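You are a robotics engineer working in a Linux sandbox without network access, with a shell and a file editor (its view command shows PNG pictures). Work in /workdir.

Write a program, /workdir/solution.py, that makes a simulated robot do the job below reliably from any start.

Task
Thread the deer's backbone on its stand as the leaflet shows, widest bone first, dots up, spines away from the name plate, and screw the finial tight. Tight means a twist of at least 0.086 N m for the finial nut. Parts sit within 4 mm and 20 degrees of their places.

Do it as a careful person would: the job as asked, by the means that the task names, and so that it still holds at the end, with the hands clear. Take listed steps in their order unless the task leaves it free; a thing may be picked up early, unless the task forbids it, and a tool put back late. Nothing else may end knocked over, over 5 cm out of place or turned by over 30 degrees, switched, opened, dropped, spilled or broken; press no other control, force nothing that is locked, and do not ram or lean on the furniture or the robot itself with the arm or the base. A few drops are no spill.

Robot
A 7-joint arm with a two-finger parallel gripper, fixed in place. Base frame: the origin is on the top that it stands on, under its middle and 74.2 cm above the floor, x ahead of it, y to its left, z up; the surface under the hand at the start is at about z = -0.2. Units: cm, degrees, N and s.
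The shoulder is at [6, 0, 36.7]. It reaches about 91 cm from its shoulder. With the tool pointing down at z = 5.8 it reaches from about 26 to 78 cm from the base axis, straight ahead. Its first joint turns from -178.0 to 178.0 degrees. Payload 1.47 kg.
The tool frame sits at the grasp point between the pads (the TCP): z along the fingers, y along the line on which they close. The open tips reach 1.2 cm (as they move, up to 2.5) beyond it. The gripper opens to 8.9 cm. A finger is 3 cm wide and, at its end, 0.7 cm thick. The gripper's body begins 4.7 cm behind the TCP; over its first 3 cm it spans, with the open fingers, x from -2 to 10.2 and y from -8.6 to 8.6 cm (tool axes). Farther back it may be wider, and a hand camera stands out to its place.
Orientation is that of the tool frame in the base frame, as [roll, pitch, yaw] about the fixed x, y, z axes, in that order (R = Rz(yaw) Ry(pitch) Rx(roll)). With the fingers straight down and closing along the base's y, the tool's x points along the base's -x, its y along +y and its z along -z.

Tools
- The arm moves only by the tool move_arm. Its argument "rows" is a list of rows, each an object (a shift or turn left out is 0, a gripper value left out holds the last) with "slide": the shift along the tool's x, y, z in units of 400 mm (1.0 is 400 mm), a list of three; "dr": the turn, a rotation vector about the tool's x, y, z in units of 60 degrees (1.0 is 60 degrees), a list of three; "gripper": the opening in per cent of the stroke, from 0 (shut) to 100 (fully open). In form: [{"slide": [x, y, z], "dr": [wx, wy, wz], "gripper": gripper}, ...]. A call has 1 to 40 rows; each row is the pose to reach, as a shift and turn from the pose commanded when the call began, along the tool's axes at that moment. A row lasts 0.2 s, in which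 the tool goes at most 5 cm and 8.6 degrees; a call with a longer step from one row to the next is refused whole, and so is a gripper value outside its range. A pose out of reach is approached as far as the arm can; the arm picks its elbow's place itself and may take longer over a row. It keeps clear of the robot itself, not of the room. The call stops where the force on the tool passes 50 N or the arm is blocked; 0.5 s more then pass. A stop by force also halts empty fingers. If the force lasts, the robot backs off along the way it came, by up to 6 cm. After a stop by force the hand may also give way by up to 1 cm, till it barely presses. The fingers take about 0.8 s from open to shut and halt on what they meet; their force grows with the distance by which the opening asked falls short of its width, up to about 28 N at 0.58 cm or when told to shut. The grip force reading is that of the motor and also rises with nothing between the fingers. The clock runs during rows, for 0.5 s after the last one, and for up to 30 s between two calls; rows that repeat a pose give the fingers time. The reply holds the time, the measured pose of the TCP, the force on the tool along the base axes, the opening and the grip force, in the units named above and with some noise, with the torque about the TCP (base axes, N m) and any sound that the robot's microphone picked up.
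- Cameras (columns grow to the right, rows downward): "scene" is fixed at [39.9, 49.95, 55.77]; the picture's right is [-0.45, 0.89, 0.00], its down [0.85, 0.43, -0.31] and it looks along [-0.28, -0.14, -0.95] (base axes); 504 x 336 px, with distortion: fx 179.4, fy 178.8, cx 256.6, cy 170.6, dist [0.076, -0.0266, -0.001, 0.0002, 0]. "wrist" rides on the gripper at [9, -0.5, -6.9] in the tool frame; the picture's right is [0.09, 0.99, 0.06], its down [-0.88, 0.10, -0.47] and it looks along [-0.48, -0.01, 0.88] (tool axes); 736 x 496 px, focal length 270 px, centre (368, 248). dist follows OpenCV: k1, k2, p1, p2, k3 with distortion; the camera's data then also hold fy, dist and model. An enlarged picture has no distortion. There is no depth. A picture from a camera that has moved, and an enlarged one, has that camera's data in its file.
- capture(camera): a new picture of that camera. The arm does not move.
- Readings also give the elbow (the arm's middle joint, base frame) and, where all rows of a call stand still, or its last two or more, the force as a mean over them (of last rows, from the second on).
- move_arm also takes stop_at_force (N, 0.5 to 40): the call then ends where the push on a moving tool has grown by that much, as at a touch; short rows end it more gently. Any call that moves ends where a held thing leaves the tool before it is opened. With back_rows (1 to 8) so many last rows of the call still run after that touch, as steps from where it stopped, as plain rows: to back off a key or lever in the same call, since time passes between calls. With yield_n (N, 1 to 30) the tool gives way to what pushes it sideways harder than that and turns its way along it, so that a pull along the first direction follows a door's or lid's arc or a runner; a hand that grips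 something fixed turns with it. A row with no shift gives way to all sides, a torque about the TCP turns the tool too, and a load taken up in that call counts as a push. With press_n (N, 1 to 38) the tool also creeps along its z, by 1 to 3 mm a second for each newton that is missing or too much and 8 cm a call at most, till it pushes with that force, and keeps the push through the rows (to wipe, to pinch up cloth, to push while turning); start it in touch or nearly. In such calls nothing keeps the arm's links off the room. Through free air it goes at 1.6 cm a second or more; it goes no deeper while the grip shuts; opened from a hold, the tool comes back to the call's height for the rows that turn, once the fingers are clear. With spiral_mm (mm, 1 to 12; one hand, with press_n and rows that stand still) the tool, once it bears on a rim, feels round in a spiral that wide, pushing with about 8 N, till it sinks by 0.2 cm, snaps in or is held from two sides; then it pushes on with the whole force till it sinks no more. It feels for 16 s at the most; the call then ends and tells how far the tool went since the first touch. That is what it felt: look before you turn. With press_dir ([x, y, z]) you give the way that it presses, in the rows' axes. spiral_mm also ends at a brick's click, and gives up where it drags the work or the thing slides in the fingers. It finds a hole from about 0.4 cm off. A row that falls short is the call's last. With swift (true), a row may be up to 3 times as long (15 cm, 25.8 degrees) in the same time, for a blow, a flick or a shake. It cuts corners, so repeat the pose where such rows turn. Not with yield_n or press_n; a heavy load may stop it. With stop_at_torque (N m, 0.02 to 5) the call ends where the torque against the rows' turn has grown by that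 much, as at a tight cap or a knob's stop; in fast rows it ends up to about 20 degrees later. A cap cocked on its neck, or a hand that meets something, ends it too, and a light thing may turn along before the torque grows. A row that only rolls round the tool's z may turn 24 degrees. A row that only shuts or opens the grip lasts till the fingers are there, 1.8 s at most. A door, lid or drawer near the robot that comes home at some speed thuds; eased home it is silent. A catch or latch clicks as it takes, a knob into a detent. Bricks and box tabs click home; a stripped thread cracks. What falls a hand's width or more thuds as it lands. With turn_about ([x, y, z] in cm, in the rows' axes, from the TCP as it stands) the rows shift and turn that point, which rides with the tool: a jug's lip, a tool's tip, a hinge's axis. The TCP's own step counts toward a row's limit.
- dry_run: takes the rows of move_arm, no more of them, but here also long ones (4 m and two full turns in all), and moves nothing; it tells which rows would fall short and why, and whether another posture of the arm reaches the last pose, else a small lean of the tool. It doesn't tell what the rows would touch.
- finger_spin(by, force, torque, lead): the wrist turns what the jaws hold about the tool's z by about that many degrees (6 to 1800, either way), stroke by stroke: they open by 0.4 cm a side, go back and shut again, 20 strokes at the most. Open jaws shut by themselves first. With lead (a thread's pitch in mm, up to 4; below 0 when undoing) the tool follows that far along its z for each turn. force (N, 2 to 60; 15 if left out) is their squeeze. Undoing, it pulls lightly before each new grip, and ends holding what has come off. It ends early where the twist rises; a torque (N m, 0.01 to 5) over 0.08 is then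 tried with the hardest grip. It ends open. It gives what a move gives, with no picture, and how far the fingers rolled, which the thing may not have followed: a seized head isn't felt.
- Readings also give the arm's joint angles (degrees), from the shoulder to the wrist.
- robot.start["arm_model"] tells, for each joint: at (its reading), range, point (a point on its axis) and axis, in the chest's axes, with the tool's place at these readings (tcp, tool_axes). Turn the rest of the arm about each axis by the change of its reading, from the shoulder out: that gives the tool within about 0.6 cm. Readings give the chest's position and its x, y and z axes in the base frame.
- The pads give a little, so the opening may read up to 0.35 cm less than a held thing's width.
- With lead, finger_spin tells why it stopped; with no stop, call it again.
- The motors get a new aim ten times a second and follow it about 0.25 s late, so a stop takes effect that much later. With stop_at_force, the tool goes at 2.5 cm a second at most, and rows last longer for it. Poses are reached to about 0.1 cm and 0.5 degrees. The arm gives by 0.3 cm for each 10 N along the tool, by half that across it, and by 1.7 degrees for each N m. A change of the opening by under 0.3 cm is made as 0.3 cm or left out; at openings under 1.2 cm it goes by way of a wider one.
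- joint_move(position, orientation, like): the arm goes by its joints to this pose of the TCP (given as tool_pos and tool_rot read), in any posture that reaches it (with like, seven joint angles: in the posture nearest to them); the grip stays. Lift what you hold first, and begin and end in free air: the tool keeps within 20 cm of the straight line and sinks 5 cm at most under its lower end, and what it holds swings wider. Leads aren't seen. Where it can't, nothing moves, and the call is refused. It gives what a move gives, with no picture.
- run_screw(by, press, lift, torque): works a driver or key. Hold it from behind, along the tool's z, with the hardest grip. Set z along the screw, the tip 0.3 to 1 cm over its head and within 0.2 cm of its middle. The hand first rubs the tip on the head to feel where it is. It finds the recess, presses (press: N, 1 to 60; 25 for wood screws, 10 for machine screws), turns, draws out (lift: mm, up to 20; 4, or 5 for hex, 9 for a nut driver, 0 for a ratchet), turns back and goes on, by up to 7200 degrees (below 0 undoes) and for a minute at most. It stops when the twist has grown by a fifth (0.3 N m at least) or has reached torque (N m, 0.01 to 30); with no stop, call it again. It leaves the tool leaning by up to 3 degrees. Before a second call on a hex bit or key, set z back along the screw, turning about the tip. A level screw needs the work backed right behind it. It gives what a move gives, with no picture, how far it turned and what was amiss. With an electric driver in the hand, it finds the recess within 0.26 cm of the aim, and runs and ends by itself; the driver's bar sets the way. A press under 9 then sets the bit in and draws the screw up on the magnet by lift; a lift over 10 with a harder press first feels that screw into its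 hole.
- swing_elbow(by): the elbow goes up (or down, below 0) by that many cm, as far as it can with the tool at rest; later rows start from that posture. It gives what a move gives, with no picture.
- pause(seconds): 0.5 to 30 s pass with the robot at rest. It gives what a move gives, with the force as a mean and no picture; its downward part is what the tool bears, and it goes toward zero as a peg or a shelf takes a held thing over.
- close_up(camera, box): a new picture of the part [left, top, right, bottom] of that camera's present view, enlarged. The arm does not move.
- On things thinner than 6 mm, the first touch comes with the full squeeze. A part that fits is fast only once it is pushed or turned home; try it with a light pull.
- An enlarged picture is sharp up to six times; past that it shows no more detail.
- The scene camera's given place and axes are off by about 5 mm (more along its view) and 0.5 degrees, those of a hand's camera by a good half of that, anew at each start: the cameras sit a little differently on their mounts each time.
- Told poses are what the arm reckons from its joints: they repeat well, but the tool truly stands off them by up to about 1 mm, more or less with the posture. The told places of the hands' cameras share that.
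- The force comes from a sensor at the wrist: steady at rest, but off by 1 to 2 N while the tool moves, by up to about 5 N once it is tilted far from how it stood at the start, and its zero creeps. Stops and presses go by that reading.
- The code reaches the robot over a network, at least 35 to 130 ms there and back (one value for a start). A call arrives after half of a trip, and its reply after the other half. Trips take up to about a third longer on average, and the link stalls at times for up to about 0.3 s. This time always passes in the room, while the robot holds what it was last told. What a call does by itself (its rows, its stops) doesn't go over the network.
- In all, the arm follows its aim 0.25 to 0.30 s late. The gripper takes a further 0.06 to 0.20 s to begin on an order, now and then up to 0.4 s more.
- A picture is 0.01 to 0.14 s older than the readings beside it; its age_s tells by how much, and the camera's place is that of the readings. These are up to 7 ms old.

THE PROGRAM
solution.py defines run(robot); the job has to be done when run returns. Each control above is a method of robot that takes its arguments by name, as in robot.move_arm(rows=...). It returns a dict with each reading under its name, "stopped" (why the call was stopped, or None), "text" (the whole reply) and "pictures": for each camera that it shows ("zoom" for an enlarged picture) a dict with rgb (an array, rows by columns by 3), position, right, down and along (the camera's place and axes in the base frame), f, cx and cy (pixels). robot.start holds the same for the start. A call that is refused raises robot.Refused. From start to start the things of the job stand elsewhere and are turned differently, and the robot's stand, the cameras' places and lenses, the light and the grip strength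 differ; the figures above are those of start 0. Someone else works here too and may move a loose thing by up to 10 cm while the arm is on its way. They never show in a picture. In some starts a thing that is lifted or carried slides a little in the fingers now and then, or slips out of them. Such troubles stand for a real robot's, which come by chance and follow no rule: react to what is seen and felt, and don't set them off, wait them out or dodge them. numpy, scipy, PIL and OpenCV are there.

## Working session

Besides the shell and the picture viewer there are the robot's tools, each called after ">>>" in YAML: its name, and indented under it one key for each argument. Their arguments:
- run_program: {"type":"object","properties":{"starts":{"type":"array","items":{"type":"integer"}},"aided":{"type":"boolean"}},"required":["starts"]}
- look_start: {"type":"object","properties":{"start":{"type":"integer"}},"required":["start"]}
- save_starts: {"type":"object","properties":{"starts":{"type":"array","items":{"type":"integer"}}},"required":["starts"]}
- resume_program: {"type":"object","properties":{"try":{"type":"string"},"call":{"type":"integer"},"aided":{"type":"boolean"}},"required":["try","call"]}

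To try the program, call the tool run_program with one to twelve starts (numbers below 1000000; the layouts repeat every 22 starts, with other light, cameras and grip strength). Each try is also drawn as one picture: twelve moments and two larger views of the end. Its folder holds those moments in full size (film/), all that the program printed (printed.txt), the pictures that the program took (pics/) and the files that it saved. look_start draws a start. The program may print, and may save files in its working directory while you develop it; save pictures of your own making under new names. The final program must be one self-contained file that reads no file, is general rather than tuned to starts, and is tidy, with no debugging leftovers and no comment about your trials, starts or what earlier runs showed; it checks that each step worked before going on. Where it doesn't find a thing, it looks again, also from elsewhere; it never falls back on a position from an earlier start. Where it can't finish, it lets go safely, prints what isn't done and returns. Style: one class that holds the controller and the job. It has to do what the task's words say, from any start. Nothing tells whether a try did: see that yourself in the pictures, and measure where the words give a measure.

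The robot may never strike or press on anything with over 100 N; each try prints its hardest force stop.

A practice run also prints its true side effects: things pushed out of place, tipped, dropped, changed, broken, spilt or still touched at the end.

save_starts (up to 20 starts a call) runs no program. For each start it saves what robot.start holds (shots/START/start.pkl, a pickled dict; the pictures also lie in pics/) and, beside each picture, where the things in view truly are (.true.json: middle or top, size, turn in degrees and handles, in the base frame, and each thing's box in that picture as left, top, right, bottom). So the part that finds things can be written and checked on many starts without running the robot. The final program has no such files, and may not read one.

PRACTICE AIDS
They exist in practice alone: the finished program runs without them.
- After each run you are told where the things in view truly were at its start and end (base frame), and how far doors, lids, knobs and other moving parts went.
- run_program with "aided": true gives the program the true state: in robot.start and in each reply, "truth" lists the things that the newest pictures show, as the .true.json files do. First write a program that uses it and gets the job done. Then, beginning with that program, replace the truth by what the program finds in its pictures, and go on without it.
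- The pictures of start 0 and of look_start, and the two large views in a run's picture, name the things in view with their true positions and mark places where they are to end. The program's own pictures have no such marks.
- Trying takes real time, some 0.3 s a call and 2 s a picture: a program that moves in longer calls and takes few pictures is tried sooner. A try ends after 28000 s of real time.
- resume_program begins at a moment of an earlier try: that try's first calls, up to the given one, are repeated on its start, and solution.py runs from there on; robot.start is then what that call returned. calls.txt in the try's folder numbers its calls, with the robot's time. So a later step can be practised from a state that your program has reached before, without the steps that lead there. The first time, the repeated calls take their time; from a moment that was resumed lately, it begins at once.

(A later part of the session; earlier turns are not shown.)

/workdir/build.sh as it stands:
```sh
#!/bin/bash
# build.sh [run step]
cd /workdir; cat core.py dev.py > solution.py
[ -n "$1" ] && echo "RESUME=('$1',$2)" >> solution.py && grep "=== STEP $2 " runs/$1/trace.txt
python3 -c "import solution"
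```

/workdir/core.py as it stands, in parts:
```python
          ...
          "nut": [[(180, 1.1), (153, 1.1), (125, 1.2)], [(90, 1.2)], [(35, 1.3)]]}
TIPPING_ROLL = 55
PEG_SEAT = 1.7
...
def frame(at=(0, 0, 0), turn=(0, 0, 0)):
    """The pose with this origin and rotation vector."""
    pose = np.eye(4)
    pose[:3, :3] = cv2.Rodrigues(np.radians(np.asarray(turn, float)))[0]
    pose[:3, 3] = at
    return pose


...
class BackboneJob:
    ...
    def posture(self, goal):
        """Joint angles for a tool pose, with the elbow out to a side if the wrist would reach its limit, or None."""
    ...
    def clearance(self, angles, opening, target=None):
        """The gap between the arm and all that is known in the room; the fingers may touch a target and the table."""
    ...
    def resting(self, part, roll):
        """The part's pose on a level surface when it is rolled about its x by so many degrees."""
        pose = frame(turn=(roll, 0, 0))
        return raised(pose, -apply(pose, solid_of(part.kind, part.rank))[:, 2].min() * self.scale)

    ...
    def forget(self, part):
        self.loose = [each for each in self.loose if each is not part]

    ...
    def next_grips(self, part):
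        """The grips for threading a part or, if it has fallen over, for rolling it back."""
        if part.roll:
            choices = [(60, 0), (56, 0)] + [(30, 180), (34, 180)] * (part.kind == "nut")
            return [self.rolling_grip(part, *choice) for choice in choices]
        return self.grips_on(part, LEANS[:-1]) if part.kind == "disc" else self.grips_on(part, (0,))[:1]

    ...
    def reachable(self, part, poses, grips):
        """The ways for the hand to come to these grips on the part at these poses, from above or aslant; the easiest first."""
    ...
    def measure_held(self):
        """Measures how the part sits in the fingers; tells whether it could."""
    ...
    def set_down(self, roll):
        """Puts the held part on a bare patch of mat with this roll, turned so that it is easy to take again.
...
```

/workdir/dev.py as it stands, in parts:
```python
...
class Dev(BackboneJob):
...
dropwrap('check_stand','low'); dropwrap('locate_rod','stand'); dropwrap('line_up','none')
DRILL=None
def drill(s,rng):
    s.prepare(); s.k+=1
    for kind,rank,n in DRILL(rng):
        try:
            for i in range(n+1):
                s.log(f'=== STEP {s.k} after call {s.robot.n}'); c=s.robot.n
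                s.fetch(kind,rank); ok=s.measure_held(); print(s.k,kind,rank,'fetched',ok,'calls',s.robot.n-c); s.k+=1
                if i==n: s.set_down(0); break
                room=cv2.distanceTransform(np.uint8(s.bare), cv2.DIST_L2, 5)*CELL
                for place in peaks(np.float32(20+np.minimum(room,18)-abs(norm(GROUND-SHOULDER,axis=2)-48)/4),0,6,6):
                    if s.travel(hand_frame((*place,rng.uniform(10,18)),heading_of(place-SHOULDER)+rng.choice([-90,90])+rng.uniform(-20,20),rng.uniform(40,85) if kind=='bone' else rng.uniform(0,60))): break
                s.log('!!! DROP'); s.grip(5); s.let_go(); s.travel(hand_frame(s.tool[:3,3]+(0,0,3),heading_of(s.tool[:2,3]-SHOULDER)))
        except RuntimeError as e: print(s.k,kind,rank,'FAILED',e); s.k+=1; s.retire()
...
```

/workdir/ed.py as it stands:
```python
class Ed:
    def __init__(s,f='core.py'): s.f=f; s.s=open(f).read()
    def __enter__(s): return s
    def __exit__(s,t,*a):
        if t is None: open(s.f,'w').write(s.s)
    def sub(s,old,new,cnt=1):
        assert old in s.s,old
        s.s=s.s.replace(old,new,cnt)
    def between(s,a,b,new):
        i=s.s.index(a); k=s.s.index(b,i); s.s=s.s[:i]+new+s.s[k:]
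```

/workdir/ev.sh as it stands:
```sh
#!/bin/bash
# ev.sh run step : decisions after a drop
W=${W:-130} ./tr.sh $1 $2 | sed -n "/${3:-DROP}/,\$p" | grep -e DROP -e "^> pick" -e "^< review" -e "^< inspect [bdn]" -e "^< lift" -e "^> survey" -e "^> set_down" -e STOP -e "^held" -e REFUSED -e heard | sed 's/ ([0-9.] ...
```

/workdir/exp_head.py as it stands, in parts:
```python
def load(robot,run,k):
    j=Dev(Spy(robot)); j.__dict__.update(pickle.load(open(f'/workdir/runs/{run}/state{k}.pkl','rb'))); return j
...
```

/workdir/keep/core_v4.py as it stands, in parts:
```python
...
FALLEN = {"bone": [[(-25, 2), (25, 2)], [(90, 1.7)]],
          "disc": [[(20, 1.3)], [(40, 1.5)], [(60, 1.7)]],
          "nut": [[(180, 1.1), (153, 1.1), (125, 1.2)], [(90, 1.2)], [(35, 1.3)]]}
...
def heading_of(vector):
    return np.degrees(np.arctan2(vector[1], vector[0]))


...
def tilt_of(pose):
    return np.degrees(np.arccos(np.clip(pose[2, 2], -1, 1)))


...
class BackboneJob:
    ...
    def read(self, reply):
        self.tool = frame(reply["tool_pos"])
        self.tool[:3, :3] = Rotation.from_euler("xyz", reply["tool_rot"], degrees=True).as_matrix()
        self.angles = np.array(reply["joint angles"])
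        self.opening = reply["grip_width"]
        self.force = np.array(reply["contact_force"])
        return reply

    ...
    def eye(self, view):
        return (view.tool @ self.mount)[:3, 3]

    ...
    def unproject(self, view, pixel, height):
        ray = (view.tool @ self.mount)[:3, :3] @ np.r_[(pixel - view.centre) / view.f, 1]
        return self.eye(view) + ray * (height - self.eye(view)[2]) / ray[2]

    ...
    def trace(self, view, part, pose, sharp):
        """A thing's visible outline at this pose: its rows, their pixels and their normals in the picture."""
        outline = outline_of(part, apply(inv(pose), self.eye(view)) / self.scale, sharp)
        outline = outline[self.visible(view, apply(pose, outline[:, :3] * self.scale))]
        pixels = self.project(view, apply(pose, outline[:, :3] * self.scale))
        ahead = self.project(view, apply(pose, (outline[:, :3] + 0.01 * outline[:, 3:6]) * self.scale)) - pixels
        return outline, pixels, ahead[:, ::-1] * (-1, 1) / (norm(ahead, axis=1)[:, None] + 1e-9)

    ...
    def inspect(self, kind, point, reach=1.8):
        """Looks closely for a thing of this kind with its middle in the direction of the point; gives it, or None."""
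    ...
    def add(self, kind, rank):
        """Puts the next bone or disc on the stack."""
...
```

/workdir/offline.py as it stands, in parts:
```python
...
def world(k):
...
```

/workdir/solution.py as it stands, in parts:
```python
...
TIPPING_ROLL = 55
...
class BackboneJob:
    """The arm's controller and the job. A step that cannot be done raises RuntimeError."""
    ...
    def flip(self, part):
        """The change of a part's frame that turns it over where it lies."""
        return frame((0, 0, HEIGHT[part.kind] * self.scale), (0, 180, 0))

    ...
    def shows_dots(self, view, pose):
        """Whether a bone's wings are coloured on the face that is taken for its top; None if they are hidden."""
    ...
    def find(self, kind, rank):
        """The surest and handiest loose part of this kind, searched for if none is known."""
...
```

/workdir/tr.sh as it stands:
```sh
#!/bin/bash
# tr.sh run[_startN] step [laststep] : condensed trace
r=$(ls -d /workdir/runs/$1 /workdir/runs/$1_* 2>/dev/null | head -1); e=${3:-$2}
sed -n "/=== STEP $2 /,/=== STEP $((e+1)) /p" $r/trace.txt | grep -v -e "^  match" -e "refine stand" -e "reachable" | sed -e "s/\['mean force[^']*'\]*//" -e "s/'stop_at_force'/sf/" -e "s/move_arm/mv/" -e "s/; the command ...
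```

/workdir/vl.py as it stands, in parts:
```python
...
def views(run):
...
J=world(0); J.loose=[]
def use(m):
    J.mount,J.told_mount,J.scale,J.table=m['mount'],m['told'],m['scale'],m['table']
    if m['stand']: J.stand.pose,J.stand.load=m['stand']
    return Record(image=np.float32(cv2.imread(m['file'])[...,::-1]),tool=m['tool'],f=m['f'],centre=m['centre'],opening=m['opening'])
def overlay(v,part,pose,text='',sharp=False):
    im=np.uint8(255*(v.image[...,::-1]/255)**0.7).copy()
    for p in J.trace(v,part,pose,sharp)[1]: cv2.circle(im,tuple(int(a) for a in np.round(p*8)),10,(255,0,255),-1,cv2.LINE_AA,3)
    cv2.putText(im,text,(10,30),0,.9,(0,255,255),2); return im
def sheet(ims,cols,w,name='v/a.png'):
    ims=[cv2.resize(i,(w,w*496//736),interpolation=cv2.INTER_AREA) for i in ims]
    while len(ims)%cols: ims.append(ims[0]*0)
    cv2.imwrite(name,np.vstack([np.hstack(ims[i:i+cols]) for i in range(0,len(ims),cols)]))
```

```bash
cd /workdir && cat > e.py <<'E'
from ed import Ed
with Ed() as e:
    e.sub("(after < before / 5)).sum() > 5","(after < before / 5)).sum() > 2")
    e.sub('''        if self.held and not self.measure_held():
            self.set_down(0)
        failures = 0''','''        askew = bool(self.held) and not self.measure_held()
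        if askew:
            self.set_down(0)
        failures = 0''')
    e.sub("ways[failures // 4 % len(ways):]","ways[(askew + failures // 4) % len(ways):]")
E
python e.py; N=60 ./ev.sh 026_start119 13 fetch; N=12 ./ev.sh 026_start116 10 fetch;  N=12 ./ev.sh 026_start120 12 fetch
```

```text
> pick nut0 [48.01 43.82 -0.52] yaw 0.0 [7]
< inspect nut0 [48.25 44.04 -0.52] yaw 0.0
< review nut0 [48.25 44.04 -0.52] yaw 0.0
< lift True
held False ([0.021, 0.015, 2.875], 'axis', array([ 0.1, -0.1]))
> set_down 0
> survey  [38.28 49.43]
< inspect nut0 [26.78 54.69  1.41] yaw 109.8 tilt 153.8
> pick nut0 [26.78 54.69  1.41] yaw 109.8 tilt 153.8 [8]
< inspect nut0 [27.   54.94  1.42] yaw 109.8 tilt 154.5
< review nut0 [27.   54.94  1.42] yaw 109.8 tilt 154.5
< lift True
> set_down 90
   #459 t625.9 joint_move   [16.06, 48.45, 6.5] F [-1.7, -0.7, -0.6] Tz 0.11 w 0.0 20.9 q [ 98  51  -3  95 -42  71 144] STOP the h
> survey  [16.33 48.48]
< inspect nut0 [16.67 48.4   0.6 ] yaw 79.9 tilt 85.2
< inspect nut0 [42.87 12.    1.15] yaw -176.8 tilt 125.3
> pick nut0 [16.67 48.4   0.6 ] yaw 79.9 tilt 85.2 [2]
< review None
> survey  [41.54 17.49]
< inspect nut0 [16.54 48.44  0.6 ] yaw 79.4 tilt 84.8
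> pick nut0 [16.54 48.44  0.6 ] yaw 79.4 tilt 84.8 [2]
< inspect nut0 [16.65 48.57  0.61] yaw 79.2 tilt 87.2
< review nut0 [16.65 48.57  0.61] yaw 79.2 tilt 87.2
< lift True
> set_down 90
> pick nut0 [ 4.5  42.75  0.65] yaw 100.0 tilt 90.0 [2]
< inspect nut0 [ 4.82 42.77  0.6 ] yaw 100.2 tilt 85.0
< review nut0 [ 4.82 42.77  0.6 ] yaw 100.2 tilt 85.0
< lift True
> set_down 0
   REFUSED joint_move {'position': [3.2558724780437274, 44.22910863644829, 6.83444128929963], 'orientation': [179.99898473600228, 
   #522 t743.0 mv 22 {sf: 3} [3.28, 44.21, 2.04] F [0.0, -0.3, 0.4] Tz 0.0 w 2.28 27.6 STOP stopped in row 22: the force on the to
> pick nut0 [ 4.5  42.75 -0.52] yaw 40.0 [24]
< inspect nut0 [ 4.53 42.61 -0.52] yaw 0.0
< review nut0 [ 4.53 42.61 -0.52] yaw 0.0
< lift True
held True ([-0.003, 0.02, 2.757], 'axis', array([0.93, 0.79]))
held True ([-0.037, 0.021, 2.783], 'axis', array([1.26, 0.74]))
   #546 t775.7 mv 26 {sf: 3} [32.99, 45.17, 18.63] F [-0.9, 0.9, -1.2] Tz 0.01 w 2.33 27.5 STOP stopped in row 16: the force on th
> pick bone4 [25.93 20.44 -0.08] yaw -22.2 [1]
< review None
> survey  [27.53 24.47]
< inspect bone4 [31.65 25.96 -0.08] yaw -22.6
> pick bone4 [31.65 25.96 -0.08] yaw -22.6 [1]
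< inspect bone4 [31.65 25.9  -0.08] yaw -22.6
< review bone4 [31.65 25.9  -0.08] yaw -22.6
< lift True
held True ([4.409, 0.0, 2.824], 'axis', array([-0.12,  0.05]))
held True ([4.412, 0.003, 2.822], 'axis', array([-0.15, -0.02]))
> pick bone5 [ 57.21 -37.32  -0.11] yaw 71.5 [1]
< review None
> survey  [ 52.94 -35.9 ]
< inspect bone5 [ 53.01 -40.46  -0.11] yaw 77.7
> pick bone5 [ 53.01 -40.46  -0.11] yaw 77.7 [1]
< inspect bone5 [ 53.08 -40.48  -0.11] yaw 77.9
< review bone5 [ 53.08 -40.48  -0.11] yaw 77.9
< lift True
held True ([4.463, 0.006, 2.863], 'axis', array([-0.22,  0.05]))
held True ([4.462, 0.012, 2.863], 'axis', array([-0.22, -0.21]))
```

```bash
cd /workdir && cat > e.py <<'E'
from ed import Ed
with Ed('dev.py') as e:
    e.sub('''        try:
            for i in range(n+1):''','''        try:
            if n<0:
                n=0; p=s.find(kind,rank); p.pose=p.pose@s.flip(p); p.roll=180; LIE.append(1)
            for i in range(n+1):''')
    e.sub('''DRILL=None
''','''DRILL=None
LIE=[]
def _dots(s,*a):
    r=BackboneJob.shows_dots(s,*a); return r if r is None or not LIE else not r
Dev.shows_dots=_dots
_sd=Dev.set_down
def _set(s,roll):
    if roll==TIPPING_ROLL: LIE.clear()
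    return _sd(s,roll)
Dev.set_down=_set
''')
E
python e.py; ./build.sh; echo "DRILL=lambda r:[('bone',int(k),-1) for k in r.permutation(6)[:3]]" >> solution.py
```

```text
(no output)
```

>>> run_program:
  starts: [1,8,11,6]
  aided: true

```text
start 1: the program ran to its end; ended at 210 s after 138 calls; force stops 0; side effects: none; picture: runs/027_start1/film.png
truly, at the start (base frame, cm): red-dotted vertebra middle [51.3, -34.2, 0.1], turned 99.0 degrees; felt disc middle [56.2, -17.1, 1.1], turned -34.0 degrees; orange-dotted vertebra middle [56.0, -9.0, 0.1], turned 153.0 degrees; felt disc middle [60.4, -19.9, 1.1], turned -34.0 degrees; yellow-dotted vertebra middle [21.2, 20.0, 0.1], turned -60.0 degrees; felt disc middle [64.5, -22.8, 1.1], turned -34.0 degrees; green-dotted vertebra middle [36.2, -3.8, 0.1], turned 31.0 degrees; felt disc middle [68.7, -25.6, 1.1], turned -34.0 degrees; blue-dotted vertebra middle [18.0, -7.8, 0.1], turned 85.0 degrees; felt disc middle [72.8, -28.4, 1.1], turned -34.0 degrees; purple-dotted vertebra middle [38.5, -23.7, 0.1], turned 118.0 degrees; finial nut middle [70.1, -41.9, 0.3], turned 134.0 degrees; backbone leaflet middle [64.2, 10.6, 12.2], turned -53.0 degrees; backbone stand middle [45.4, -13.0, 7.9], turned -45.0 degrees; disc board middle [64.5, -22.8, 0.4], turned -34.0 degrees
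truly, at the end (base frame, cm): red-dotted vertebra middle [51.3, -34.2, 0.1], turned 99.0 degrees; felt disc middle [56.2, -17.1, 1.1], turned -34.0 degrees; orange-dotted vertebra middle [36.6, -47.2, 0.1], turned 78.0 degrees; felt disc middle [60.4, -19.9, 1.1], turned -34.0 degrees; yellow-dotted vertebra middle [21.2, 20.0, 0.1], turned -60.0 degrees; felt disc middle [64.5, -22.8, 1.1], turned -34.0 degrees; green-dotted vertebra middle [34.8, 27.3, 0.1], turned -160.0 degrees; felt disc middle [68.7, -25.6, 1.1], turned -34.0 degrees; blue-dotted vertebra middle [36.7, -42.1, 0.1], turned 140.0 degrees; felt disc middle [72.8, -28.4, 1.1], turned -34.0 degrees; purple-dotted vertebra middle [38.5, -23.7, 0.1], turned 118.0 degrees; finial nut middle [70.1, -41.9, 0.3], turned 134.0 degrees
2 bone 4 FAILED there is no room to put it down
3 bone 3 FAILED there is no room to put it down
4 bone 1 FAILED there is no room to put it down
real 181 s

start 8: the program ran to its end; ended at 239 s after 144 calls; force stops 0; side effects: none; picture: runs/027_start8/film.png
truly, at the start (base frame, cm): red-dotted vertebra middle [34.7, -13.1, 0.0], turned -8.0 degrees; felt disc middle [65.9, -10.1, 1.0], turned -30.0 degrees; orange-dotted vertebra middle [32.7, 12.0, 0.0], turned 0.0 degrees; felt disc middle [70.3, -12.7, 1.0], turned -30.0 degrees; yellow-dotted vertebra middle [62.4, -21.3, 0.0], turned -31.0 degrees; felt disc middle [74.7, -15.2, 1.0], turned -30.0 degrees; green-dotted vertebra middle [46.9, 12.7, 0.0], turned -84.0 degrees; felt disc middle [79.1, -17.7, 1.0], turned -30.0 degrees; blue-dotted vertebra middle [59.9, 0.9, 0.0], turned 108.0 degrees; felt disc middle [83.5, -20.2, 1.0], turned -30.0 degrees; purple-dotted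 vertebra middle [52.8, -27.0, 0.0], turned 71.0 degrees; finial nut middle [56.3, -15.6, 0.2], turned 96.0 degrees; backbone leaflet middle [71.9, 14.3, 12.7], turned -40.0 degrees; backbone stand middle [49.3, -6.9, 7.9], turned 7.0 degrees
truly, at the end (base frame, cm): red-dotted vertebra middle [34.7, -13.1, 0.0], turned -8.0 degrees; felt disc middle [65.9, -10.1, 1.0], turned -30.0 degrees; orange-dotted vertebra middle [38.6, 34.0, 0.0], turned 81.0 degrees; felt disc middle [70.3, -12.7, 1.0], turned -30.0 degrees; yellow-dotted vertebra middle [62.4, -21.3, 0.0], turned -31.0 degrees; felt disc middle [74.7, -15.2, 1.0], turned -30.0 degrees; green-dotted vertebra middle [46.9, 12.7, 0.0], turned -84.0 degrees; felt disc middle [79.1, -17.7, 1.0], turned -30.0 degrees; blue-dotted vertebra middle [38.8, 26.7, 0.2], turned -162.0 degrees; felt disc middle [83.5, -20.2, 1.0], turned -30.0 degrees; purple-dotted vertebra middle [39.4, -35.2, 0.0], turned 160.0 degrees; finial nut middle [56.3, -15.6, 0.2], turned 96.0 degrees; backbone leaflet middle [71.9, 14.3, 12.7], turned -40.0 degrees
2 bone 5 FAILED there is no room to put it down
3 bone 1 FAILED there is no room to put it down
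4 bone 4 FAILED there is no room to put it down
real 205 s

start 11: the program ran to its end; ended at 171 s after 103 calls; force stops 0; side effects: none; picture: runs/027_start11/film.png
truly, at the start (base frame, cm): red-dotted vertebra middle [24.7, 6.7, 0.7], turned 132.0 degrees; felt disc middle [52.7, -12.2, 1.7], turned -41.0 degrees; orange-dotted vertebra middle [35.2, -29.6, 0.7], turned 118.0 degrees; felt disc middle [56.5, -15.6, 1.7], turned -41.0 degrees; yellow-dotted vertebra middle [60.7, -51.3, 0.7], turned 66.0 degrees; felt disc middle [60.3, -19.0, 1.7], turned -41.0 degrees; green-dotted vertebra middle [39.6, -39.0, 0.7], turned -33.0 degrees; felt disc middle [64.2, -22.3, 1.7], turned -41.0 degrees; blue-dotted vertebra middle [44.9, -2.4, 0.7], turned 31.0 degrees; felt disc middle [68.0, -25.7, 1.7], turned -41.0 degrees; purple-dotted vertebra middle [21.4, -14.3, 0.7], turned -29.0 degrees; finial nut middle [75.1, -28.0, 0.8], turned -32.0 degrees; backbone stand middle [41.6, -15.5, 8.6], turned -43.0 degrees; disc board middle [60.3, -19.0, 1.0], turned -41.0 degrees; backbone leaflet middle [60.1, 6.9, 13.0], turned -48.0 degrees
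truly, at the end (base frame, cm): red-dotted vertebra middle [24.7, 6.7, 0.7], turned 132.0 degrees; felt disc middle [52.7, -12.2, 1.7], turned -41.0 degrees; orange-dotted vertebra middle [52.0, -32.8, 0.7], turned 160.0 degrees; felt disc middle [56.5, -15.6, 1.7], turned -41.0 degrees; yellow-dotted vertebra middle [52.3, -37.7, 0.7], turned 100.0 degrees; green-dotted vertebra middle [39.6, -39.0, 0.7], turned -33.0 degrees; blue-dotted vertebra middle [44.9, -2.4, 0.7], turned 31.0 degrees; purple-dotted vertebra middle [28.7, -44.9, 0.7], turned -40.0 degrees; backbone stand middle [41.6, -15.5, 8.6], turned -43.0 degrees
2 bone 1 FAILED there is no room to put it down
3 bone 2 FAILED there is no room to put it down
4 bone 5 FAILED there is no room to put it down
real 139 s

start 6: the program ran to its end; ended at 239 s after 143 calls; force stops 0; side effects: none; picture: runs/027_start6/film.png
truly, at the start (base frame, cm): red-dotted vertebra middle [20.7, 65.9, 0.8], turned -76.0 degrees; felt disc middle [40.4, 30.7, 1.7], turned -91.0 degrees; orange-dotted vertebra middle [31.9, 70.1, 0.8], turned -98.0 degrees; felt disc middle [40.3, 25.9, 1.7], turned -91.0 degrees; yellow-dotted vertebra middle [32.5, 59.6, 0.8], turned 50.0 degrees; felt disc middle [40.2, 21.1, 1.7], turned -91.0 degrees; green-dotted vertebra middle [26.6, 8.1, 0.8], turned 24.0 degrees; felt disc middle [40.2, 16.3, 1.7], turned -91.0 degrees; blue-dotted vertebra middle [26.3, 21.3, 0.8], turned -22.0 degrees; felt disc middle [40.1, 11.5, 1.7], turned -91.0 degrees; purple-dotted vertebra middle [15.1, 32.0, 0.8], turned 82.0 degrees; finial nut middle [19.1, 11.3, 0.9], turned 71.0 degrees; disc board middle [40.2, 21.1, 1.1], turned -91.0 degrees; backbone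 stand middle [28.8, 44.6, 8.2], turned -77.0 degrees; backbone leaflet middle [55.3, 41.0, 13.3], turned -90.0 degrees
truly, at the end (base frame, cm): red-dotted vertebra middle [9.9, 54.0, 0.8], turned -80.0 degrees; felt disc middle [40.4, 30.7, 1.7], turned -91.0 degrees; orange-dotted vertebra middle [52.5, -4.6, 0.8], turned 80.0 degrees; felt disc middle [40.3, 25.9, 1.7], turned -91.0 degrees; yellow-dotted vertebra middle [32.5, 59.6, 0.8], turned 50.0 degrees; felt disc middle [40.2, 21.1, 1.7], turned -91.0 degrees; green-dotted vertebra middle [26.6, 8.1, 0.8], turned 24.0 degrees; felt disc middle [40.2, 16.3, 1.7], turned -91.0 degrees; blue-dotted vertebra middle [53.3, 2.8, 0.8], turned 40.0 degrees; felt disc middle [40.1, 11.5, 1.7], turned -91.0 degrees; purple-dotted vertebra middle [15.1, 32.0, 0.8], turned 82.0 degrees; finial nut middle [19.1, 11.3, 0.9], turned 71.0 degrees; disc board middle [40.2, 21.1, 1.1], turned -91.0 degrees
2 bone 4 FAILED there is no room to put it down
3 bone 0 FAILED there is no room to put it down
4 bone 1 FAILED there is no room to put it down
real 188 s
```

```bash
cd /workdir && grep -A22 -B8 -m1 "> set_down 55" runs/027_start11/trace.txt | cut -c1-200; grep -n "tipping" core.py
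```

```text
> lift bone1 [ 36.34 -28.97   1.61] yaw -61.3 tilt 180.0 
   #47 t44.9 move_arm 3  [32.05, -31.29, 5.19] F [-3.7, 1.3, 2.7] Tz -0.36 w 2.15 0.1  
   #48 t47.1 move_arm 8 {'stop_at_force': 5} [32.04, -31.33, 2.7] F [-3.5, 1.0, 2.4] Tz -0.31 w 2.15 0.1  
   #49 t48.5 move_arm 2  [32.04, -31.33, 2.7] F [-3.5, 0.9, 2.5] Tz -0.31 w 0.41 25.4  ['mean force: [-3.49, 0.92, 2.49]']
   #50 t50.5 move_arm 7  [32.05, -31.33, 4.12] F [-3.5, 1.4, 2.2] Tz -0.36 w 0.41 25.3  
   #51 t51.8 move_arm 4  [32.01, -31.33, 7.7] F [-3.4, 1.1, 2.4] Tz -0.33 w 0.41 26.0  
< lift True (5.5s)
< pick True (11.1s)
> set_down 55
< reachable [0] (0.0s)
< reachable [0] (0.0s)
< reachable [0] (0.0s)
< reachable [0] (0.0s)
< reachable [0] (0.0s)
< reachable [0] (0.0s)
< reachable [0] (0.0s)
< reachable [0] (0.0s)
< reachable [0] (0.0s)
< reachable [0] (0.0s)
   #52 t59.9 move_arm 14 {'stop_at_force': 8} [32.02, -31.35, 25.97] F [-3.6, 1.1, 2.1] Tz -0.34 w 0.41 25.9  
> set_down 180
< reachable [6] (0.2s)
< reachable [2] (0.0s)
   #53 t62.6 joint_move   [50.82, -36.07, 7.63] F [-3.6, 1.2, 1.9] Tz -0.48 w 0.41 26.0 q [ -56   71    0   57   42   92 -140]  
   #54 t67.4 move_arm 21 {'stop_at_force': 3} [50.78, -36.14, 2.71] F [-3.7, 1.9, 1.6] Tz -0.51 w 0.41 25.6  
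   #55 t68.7 move_arm 2  [50.78, -36.14, 2.71] F [-3.8, 1.8, 1.8] Tz -0.51 w 2.2 0.1  ['mean force: [-3.78, 1.8, 1.7]']
   #56 t69.9 move_arm 3  [50.81, -36.1, 7.76] F [-3.3, 1.4, 1.5] Tz -0.44 w 2.2 0.1  
< set_down True (7.8s)
   #57 t72.9 move_arm 12  [50.75, -36.1, 32.94] F [-3.8, 1.4, 1.8] Tz -0.49 w 2.2 0.0  
=== STEP 3 after call 57
> fetch bone 2
1199:        From the tipping roll it falls upright by itself; the camera then keeps the hand a little off the table."""
1200:        part, tipping = self.held, roll == TIPPING_ROLL
1207:        foot = self.table + 0.4 * part.on_peg + 3.3 * tipping
1211:                                if tipping or self.ways_to(lying(way), self.next_grips(lying(way))[:2]))
1217:                self.loose += [] if tipping else [lying(way)]
```

```bash
cd /workdir && sed -i 's/choices = \[(60, 0), (56, 0)\] + \[(30, 180), (34, 180)\] \* (part.kind == "nut")/choices = [(60, 0)] + [(56, 0), (30, 180), (34, 180)] * (part.kind == "nut")/' core.py && grep -n "choices = " core.py && ./build.sh; echo "DRILL=lambda r:[('bone',int(k),-1) for k in r.permutation(6)[:3]]" >> solution.py
```

```text
1075:            choices = [(60, 0)] + [(56, 0), (30, 180), (34, 180)] * (part.kind == "nut")
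```

>>> run_program:
  starts: [11,6]
  aided: true

```text
start 11: the program ran to its end; ended at 177 s after 104 calls; force stops 0; side effects: none; picture: runs/028_start11/film.png
truly, at the start (base frame, cm): red-dotted vertebra middle [24.7, 6.7, 0.7], turned 132.0 degrees; felt disc middle [52.7, -12.2, 1.7], turned -41.0 degrees; orange-dotted vertebra middle [35.2, -29.6, 0.7], turned 118.0 degrees; felt disc middle [56.5, -15.6, 1.7], turned -41.0 degrees; yellow-dotted vertebra middle [60.7, -51.3, 0.7], turned 66.0 degrees; felt disc middle [60.3, -19.0, 1.7], turned -41.0 degrees; green-dotted vertebra middle [39.6, -39.0, 0.7], turned -33.0 degrees; felt disc middle [64.2, -22.3, 1.7], turned -41.0 degrees; blue-dotted vertebra middle [44.9, -2.4, 0.7], turned 31.0 degrees; felt disc middle [68.0, -25.7, 1.7], turned -41.0 degrees; purple-dotted vertebra middle [21.4, -14.3, 0.7], turned -29.0 degrees; finial nut middle [75.1, -28.0, 0.8], turned -32.0 degrees; backbone stand middle [41.6, -15.5, 8.6], turned -43.0 degrees; disc board middle [60.3, -19.0, 1.0], turned -41.0 degrees; backbone leaflet middle [60.1, 6.9, 13.0], turned -48.0 degrees
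truly, at the end (base frame, cm): red-dotted vertebra middle [24.7, 6.7, 0.7], turned 132.0 degrees; felt disc middle [52.7, -12.2, 1.7], turned -41.0 degrees; orange-dotted vertebra middle [52.0, -32.7, 0.7], turned 160.0 degrees; felt disc middle [56.5, -15.6, 1.7], turned -41.0 degrees; yellow-dotted vertebra middle [52.2, -37.8, 0.7], turned 100.0 degrees; felt disc middle [60.3, -19.0, 1.7], turned -41.0 degrees; green-dotted vertebra middle [39.6, -39.0, 0.7], turned -33.0 degrees; felt disc middle [64.2, -22.3, 1.7], turned -41.0 degrees; blue-dotted vertebra middle [44.9, -2.4, 0.7], turned 31.0 degrees; felt disc middle [68.0, -25.7, 1.7], turned -41.0 degrees; purple-dotted vertebra middle [29.2, -45.5, 0.7], turned -80.0 degrees; backbone stand middle [41.6, -15.5, 8.6], turned -43.0 degrees
2 bone 1 FAILED there is no room to put it down
3 bone 2 FAILED there is no room to put it down
4 bone 5 FAILED there is no room to put it down
real 149 s

start 6: the program ran to its end; ended at 241 s after 135 calls; force stops 0; side effects: none; picture: runs/028_start6/film.png
truly, at the start (base frame, cm): red-dotted vertebra middle [20.7, 65.9, 0.8], turned -76.0 degrees; felt disc middle [40.4, 30.7, 1.7], turned -91.0 degrees; orange-dotted vertebra middle [31.9, 70.1, 0.8], turned -98.0 degrees; felt disc middle [40.3, 25.9, 1.7], turned -91.0 degrees; yellow-dotted vertebra middle [32.5, 59.6, 0.8], turned 50.0 degrees; felt disc middle [40.2, 21.1, 1.7], turned -91.0 degrees; green-dotted vertebra middle [26.6, 8.1, 0.8], turned 24.0 degrees; felt disc middle [40.2, 16.3, 1.7], turned -91.0 degrees; blue-dotted vertebra middle [26.3, 21.3, 0.8], turned -22.0 degrees; felt disc middle [40.1, 11.5, 1.7], turned -91.0 degrees; purple-dotted vertebra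 middle [15.1, 32.0, 0.8], turned 82.0 degrees; finial nut middle [19.1, 11.3, 0.9], turned 71.0 degrees; disc board middle [40.2, 21.1, 1.1], turned -91.0 degrees; backbone stand middle [28.8, 44.6, 8.2], turned -77.0 degrees; backbone leaflet middle [55.3, 41.0, 13.3], turned -90.0 degrees
truly, at the end (base frame, cm): red-dotted vertebra middle [9.6, 54.0, 0.8], turned -80.0 degrees; felt disc middle [40.4, 30.7, 1.7], turned -91.0 degrees; orange-dotted vertebra middle [52.5, -4.6, 0.8], turned 80.0 degrees; felt disc middle [40.3, 25.9, 1.7], turned -91.0 degrees; yellow-dotted vertebra middle [32.5, 59.6, 0.8], turned 50.0 degrees; felt disc middle [40.2, 21.1, 1.7], turned -91.0 degrees; green-dotted vertebra middle [26.6, 8.1, 0.8], turned 24.0 degrees; felt disc middle [40.2, 16.3, 1.7], turned -91.0 degrees; blue-dotted vertebra middle [53.3, 2.6, 0.8], turned 40.0 degrees; felt disc middle [40.1, 11.5, 1.7], turned -91.0 degrees; purple-dotted vertebra middle [15.1, 32.0, 0.8], turned 82.0 degrees; finial nut middle [19.1, 11.3, 0.9], turned 71.0 degrees; disc board middle [40.2, 21.1, 1.1], turned -91.0 degrees
2 bone 4 FAILED there is no room to put it down
3 bone 0 FAILED there is no room to put it down
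4 bone 1 FAILED there is no room to put it down
real 197 s
```

```bash
cd /workdir && cat > t14.py <<'E'
from offline import *
for k in (1,6,8,11,14,17,20):
  j=world(k); rank=2
  p=[q for q in j.loose if (q.kind,q.rank)==('bone',rank)][0]; j.forget(p); p.roll=180; j.loose=[]; j.walls=np.zeros((0,3)); j.leaflet=None; j.stand=None
  g=j.next_grips(p)[0]; g.place=j.flip(p)@g.place; p.grip=g; p.in_hand=inv(g.place); j.held=p; res=[]
  for roll,foot in ((55,3.3),(58,3.3),(60,3.3),(62,2),(65,1)):
        pose=frame((20,-45,j.table+foot),(0,0,90))@j.resting(p,roll); goal=pose@g.place; q=j.posture(goal)
        res.append('  -  ' if q is None else '%4.1f%s'%(j.clearance(q,g.opening,p),'*' if j.reachable(p,[pose],[g]) else ' '))
  print(k,j.mount[:3,3],'%.2f'%j.scale,*res)
E
python t14.py; python - <<'E'
import pickle,glob,numpy as np
for d in sorted(glob.glob('/workdir/runs/02[68]*')):
    m=pickle.load(open(d+'/views.pkl','rb')); print(d[-12:],m['told'][:3,3].round(1),m['told'][:3,2].round(2))
E
```

```text
1 [ 8.4 -0.1 -6.4] 0.97  0.9*  1.7*  2.2*  1.4*  1.2*
6 [ 8.8 -0.  -6.7] 0.92  0.4   1.3*  1.8*  1.0*  0.9*
8 [ 8.6 -0.3 -6.9] 0.97  0.9*  1.7*  2.3*  1.5*  1.3*
11 [ 9.2 -0.2 -6.8] 0.98  0.5   1.3*  1.9*  1.1*  1.0*
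14 [ 9.4  0.1 -6.8] 0.93 -0.1   0.7*  1.3*  0.5   0.4 
17 [ 9.  -0.  -6.6] 0.94  0.2   1.0*  1.6*  0.8*  0.6*
20 [ 8.6 -0.2 -6.7] 0.99  1.0*  1.8*  2.3*  1.6*  1.4*
026_start116 [ 9.3 -0.1 -6.9] [-0.54  0.06  0.84]
026_start117 [ 9.1 -0.1 -7. ] [-0.55  0.02  0.84]
026_start118 [ 8.9  0.  -6.5] [-0.48 -0.01  0.88]
026_start119 [ 9.   0.4 -6.8] [-0.46 -0.05  0.89]
026_start120 [ 9.4  0.  -6.9] [-0.54  0.03  0.84]
026_start121 [ 8.6 -0.3 -6.6] [-0.58  0.04  0.81]
/028_start11 [ 9.2 -0.2 -6.8] [-0.46 -0.02  0.89]
s/028_start6 [ 8.8 -0.  -6.7] [-0.44 -0.03  0.9 ]
```

```bash
cd /workdir && sed -i 's/^TIPPING_ROLL = 55/TIPPING_ROLL = 58/; s/3\.3 \* tipping/3.7 * tipping/' core.py && ./build.sh; echo "DRILL=lambda r:[('bone',int(k),-1) for k in r.permutation(6)[:3]]" >> solution.py
```

```text
(no output)
```

>>> run_program:
  starts: [11,6]
  aided: true

```text
start 11: the program ran to its end; ended at 680 s after 458 calls; force stops 0; side effects: none; picture: runs/029_start11/film.png
truly, at the start (base frame, cm): red-dotted vertebra middle [24.7, 6.7, 0.7], turned 132.0 degrees; felt disc middle [52.7, -12.2, 1.7], turned -41.0 degrees; orange-dotted vertebra middle [35.2, -29.6, 0.7], turned 118.0 degrees; felt disc middle [56.5, -15.6, 1.7], turned -41.0 degrees; yellow-dotted vertebra middle [60.7, -51.3, 0.7], turned 66.0 degrees; felt disc middle [60.3, -19.0, 1.7], turned -41.0 degrees; green-dotted vertebra middle [39.6, -39.0, 0.7], turned -33.0 degrees; felt disc middle [64.2, -22.3, 1.7], turned -41.0 degrees; blue-dotted vertebra middle [44.9, -2.4, 0.7], turned 31.0 degrees; felt disc middle [68.0, -25.7, 1.7], turned -41.0 degrees; purple-dotted vertebra middle [21.4, -14.3, 0.7], turned -29.0 degrees; finial nut middle [75.1, -28.0, 0.8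], turned -32.0 degrees; backbone stand middle [41.6, -15.5, 8.6], turned -43.0 degrees; disc board middle [60.3, -19.0, 1.0], turned -41.0 degrees; backbone leaflet middle [60.1, 6.9, 13.0], turned -48.0 degrees
truly, at the end (base frame, cm): red-dotted vertebra middle [24.7, 6.7, 0.7], turned 132.0 degrees; felt disc middle [52.7, -12.2, 1.7], turned -41.0 degrees; orange-dotted vertebra middle [52.8, -30.5, 2.8], turned -20.0 degrees; felt disc middle [56.5, -15.6, 1.7], turned -41.0 degrees; yellow-dotted vertebra middle [23.2, -36.3, 2.8], turned 39.0 degrees; felt disc middle [60.3, -19.0, 1.7], turned -41.0 degrees; green-dotted vertebra middle [39.6, -39.0, 0.7], turned -33.0 degrees; felt disc middle [64.2, -22.3, 1.7], turned -41.0 degrees; blue-dotted vertebra middle [44.9, -2.4, 0.7], turned 31.0 degrees; felt disc middle [68.0, -25.7, 1.7], turned -41.0 degrees; purple-dotted vertebra middle [37.9, 34.9, 2.5], turned -98.0 degrees; finial nut middle [75.1, -28.0, 0.8], turned -32.0 degrees; backbone leaflet middle [60.1, 6.9, 13.0], turned -48.0 degrees
2 bone 1 FAILED it was not found
3 bone 2 FAILED it was not found
4 bone 5 FAILED it was not found
real 695 s

start 6: the program ran to its end; ended at 799 s after 686 calls; force stops 0; side effects: none; picture: runs/029_start6/film.png
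truly, at the start (base frame, cm): red-dotted vertebra middle [20.7, 65.9, 0.8], turned -76.0 degrees; felt disc middle [40.4, 30.7, 1.7], turned -91.0 degrees; orange-dotted vertebra middle [31.9, 70.1, 0.8], turned -98.0 degrees; felt disc middle [40.3, 25.9, 1.7], turned -91.0 degrees; yellow-dotted vertebra middle [32.5, 59.6, 0.8], turned 50.0 degrees; felt disc middle [40.2, 21.1, 1.7], turned -91.0 degrees; green-dotted vertebra middle [26.6, 8.1, 0.8], turned 24.0 degrees; felt disc middle [40.2, 16.3, 1.7], turned -91.0 degrees; blue-dotted vertebra middle [26.3, 21.3, 0.8], turned -22.0 degrees; felt disc middle [40.1, 11.5, 1.7], turned -91.0 degrees; purple-dotted vertebra middle [15.1, 32.0, 0.8], turned 82.0 degrees; finial nut middle [19.1, 11.3, 0.9], turned 71.0 degrees; disc board middle [40.2, 21.1, 1.1], turned -91.0 degrees; backbone stand middle [28.8, 44.6, 8.2], turned -77.0 degrees; backbone leaflet middle [55.3, 41.0, 13.3], turned -90.0 degrees
truly, at the end (base frame, cm): red-dotted vertebra middle [12.9, 47.1, 2.8], turned -120.0 degrees; felt disc middle [40.4, 30.7, 1.7], turned -91.0 degrees; orange-dotted vertebra middle [-2.2, 47.3, 2.8], turned 60.0 degrees; felt disc middle [40.3, 25.9, 1.7], turned -91.0 degrees; yellow-dotted vertebra middle [32.5, 59.6, 0.8], turned 50.0 degrees; felt disc middle [40.2, 21.1, 1.7], turned -91.0 degrees; green-dotted vertebra middle [26.6, 8.1, 0.8], turned 24.0 degrees; felt disc middle [40.2, 16.3, 1.7], turned -91.0 degrees; blue-dotted vertebra middle [55.3, 1.1, 2.6], turned -139.0 degrees; felt disc middle [40.1, 11.5, 1.7], turned -91.0 degrees; purple-dotted vertebra middle [15.1, 32.0, 0.8], turned 82.0 degrees; finial nut middle [19.1, 11.3, 0.9], turned 71.0 degrees; disc board middle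 [40.2, 21.1, 1.1], turned -91.0 degrees; backbone leaflet middle [55.3, 41.0, 13.3], turned -90.0 degrees; backbone stand middle [28.8, 44.6, 8.2], turned -77.0 degrees
2 bone 4 FAILED it was not found
3 bone 0 FAILED it was not found
4 bone 1 FAILED it was not found
real 992 s
```

```bash
cd /workdir && grep -n -A3 "^FALLEN" keep/core_v4.py keep/core_v3.py | cut -c1-150; cat > t17.py <<'E'
from vl import *
import re,core
core.FALLEN['bone'].append([(80,1.75)])
J.calibrated=True; ims=[]
for run,places in (('029_start11',[(52.8,-30.5),(23.2,-36.3),(37.9,34.9)]),('029_start6',[(12.9,47.1),(-2.2,47.3),(55.3,1.1)])):
    V=views(run); T=open(f'runs/{run}/trace.txt').read(); seen=set()
    for m in re.finditer(r'match bone pic(\d+) score \S+ \[([^\]]*)\]',T):
        k=int(m[1])
        if k in seen or V[k]['file'] is None: continue
        seen.add(k); v=use(V[k]); c=J.unproject(v,np.array([368,248.]),J.table+1.8)
        near=[i for i,p in enumerate(places) if norm(c[:2]-p)<3.5]
        key=(near[0],*J.eye(v).round()) if near else None
        if not near or key in seen or J.eye(v)[2]<30: continue
        seen.add(key); J.close_view=lambda *a:v; p=J.inspect('bone',c); e=J.eye(v)-c
        print(run,k,near,'obl %.0f'%np.degrees(np.arctan2(norm(e[:2]),e[2])),p and f'rank {p.rank} q {p.quality:.2f} tilt {tilt_of(p.pose):.0f} yaw {heading_of(p.pose[:2,0]):.0f} ex {p.excess:.2f}')
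        ims.append(overlay(v,p,p.pose,str(k)) if p else np.uint8(v.image[...,::-1]))
sheet(ims[:24],6,260)
E
python t17.py
```

```text
keep/core_v4.py:25:FALLEN = {"bone": [[(-25, 2), (25, 2)], [(90, 1.7)]],
keep/core_v4.py-26-          "disc": [[(20, 1.3)], [(40, 1.5)], [(60, 1.7)]],
keep/core_v4.py-27-          "nut": [[(180, 1.1), (153, 1.1), (125, 1.2)], [(90, 1.2)], [(35, 1.3)]]}
keep/core_v4.py-28-PEG_SEAT = 1.7
--
keep/core_v3.py:25:FALLEN = {"bone": [[(-25, 2), (25, 2)], [(90, 1.7)]],
keep/core_v3.py-26-          "disc": [[(20, 1.3)], [(40, 1.5)], [(60, 1.7)]],
keep/core_v3.py-27-          "nut": [[(90, 1.2)], [(35, 1.3)], [(125, 1.2)]]}
keep/core_v3.py-28-PEG_SEAT = 1.7
029_start11 31 [0] obl 11 None
029_start11 35 [0] obl 9 None
029_start11 53 [0] obl 16 None
029_start11 67 [0] obl 30 None
029_start11 80 [0] obl 16 None
029_start11 86 [0] obl 25 None
029_start11 187 [2] obl 16 None
029_start11 191 [2] obl 3 None
029_start11 197 [2] obl 25 None
029_start11 206 [2] obl 15 None
029_start11 213 [2] obl 17 None
029_start11 221 [2] obl 3 None
029_start6 30 [2] obl 18 rank 4 q 0.84 tilt 83 yaw -139 ex -0.06
029_start6 40 [2] obl 15 rank 4 q 0.85 tilt 82 yaw -139 ex -0.14
029_start6 59 [2] obl 21 None
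029_start6 72 [2] obl 2 None
029_start6 86 [2] obl 19 rank 4 q 0.91 tilt 83 yaw -139 ex -0.15
029_start6 97 [2] obl 18 rank 4 q 0.84 tilt 83 yaw -139 ex -0.15
029_start6 165 [0] obl 8 None
029_start6 169 [2] obl 26 rank 4 q 0.95 tilt 82 yaw -139 ex -0.21
029_start6 173 [0] obl 18 None
029_start6 177 [0] obl 22 rank 0 q 0.79 tilt 78 yaw -120 ex -0.24
029_start6 195 [0] obl 18 rank 0 q 0.88 tilt 78 yaw -120 ex -0.23
029_start6 203 [0] obl 20 None
029_start6 223 [0] obl 17 None
029_start6 246 [0] obl 19 None
029_start6 358 [1] obl 20 None
029_start6 386 [0] obl 20 None
029_start6 392 [2] obl 25 rank 4 q 0.86 tilt 83 yaw -139 ex -0.11
```

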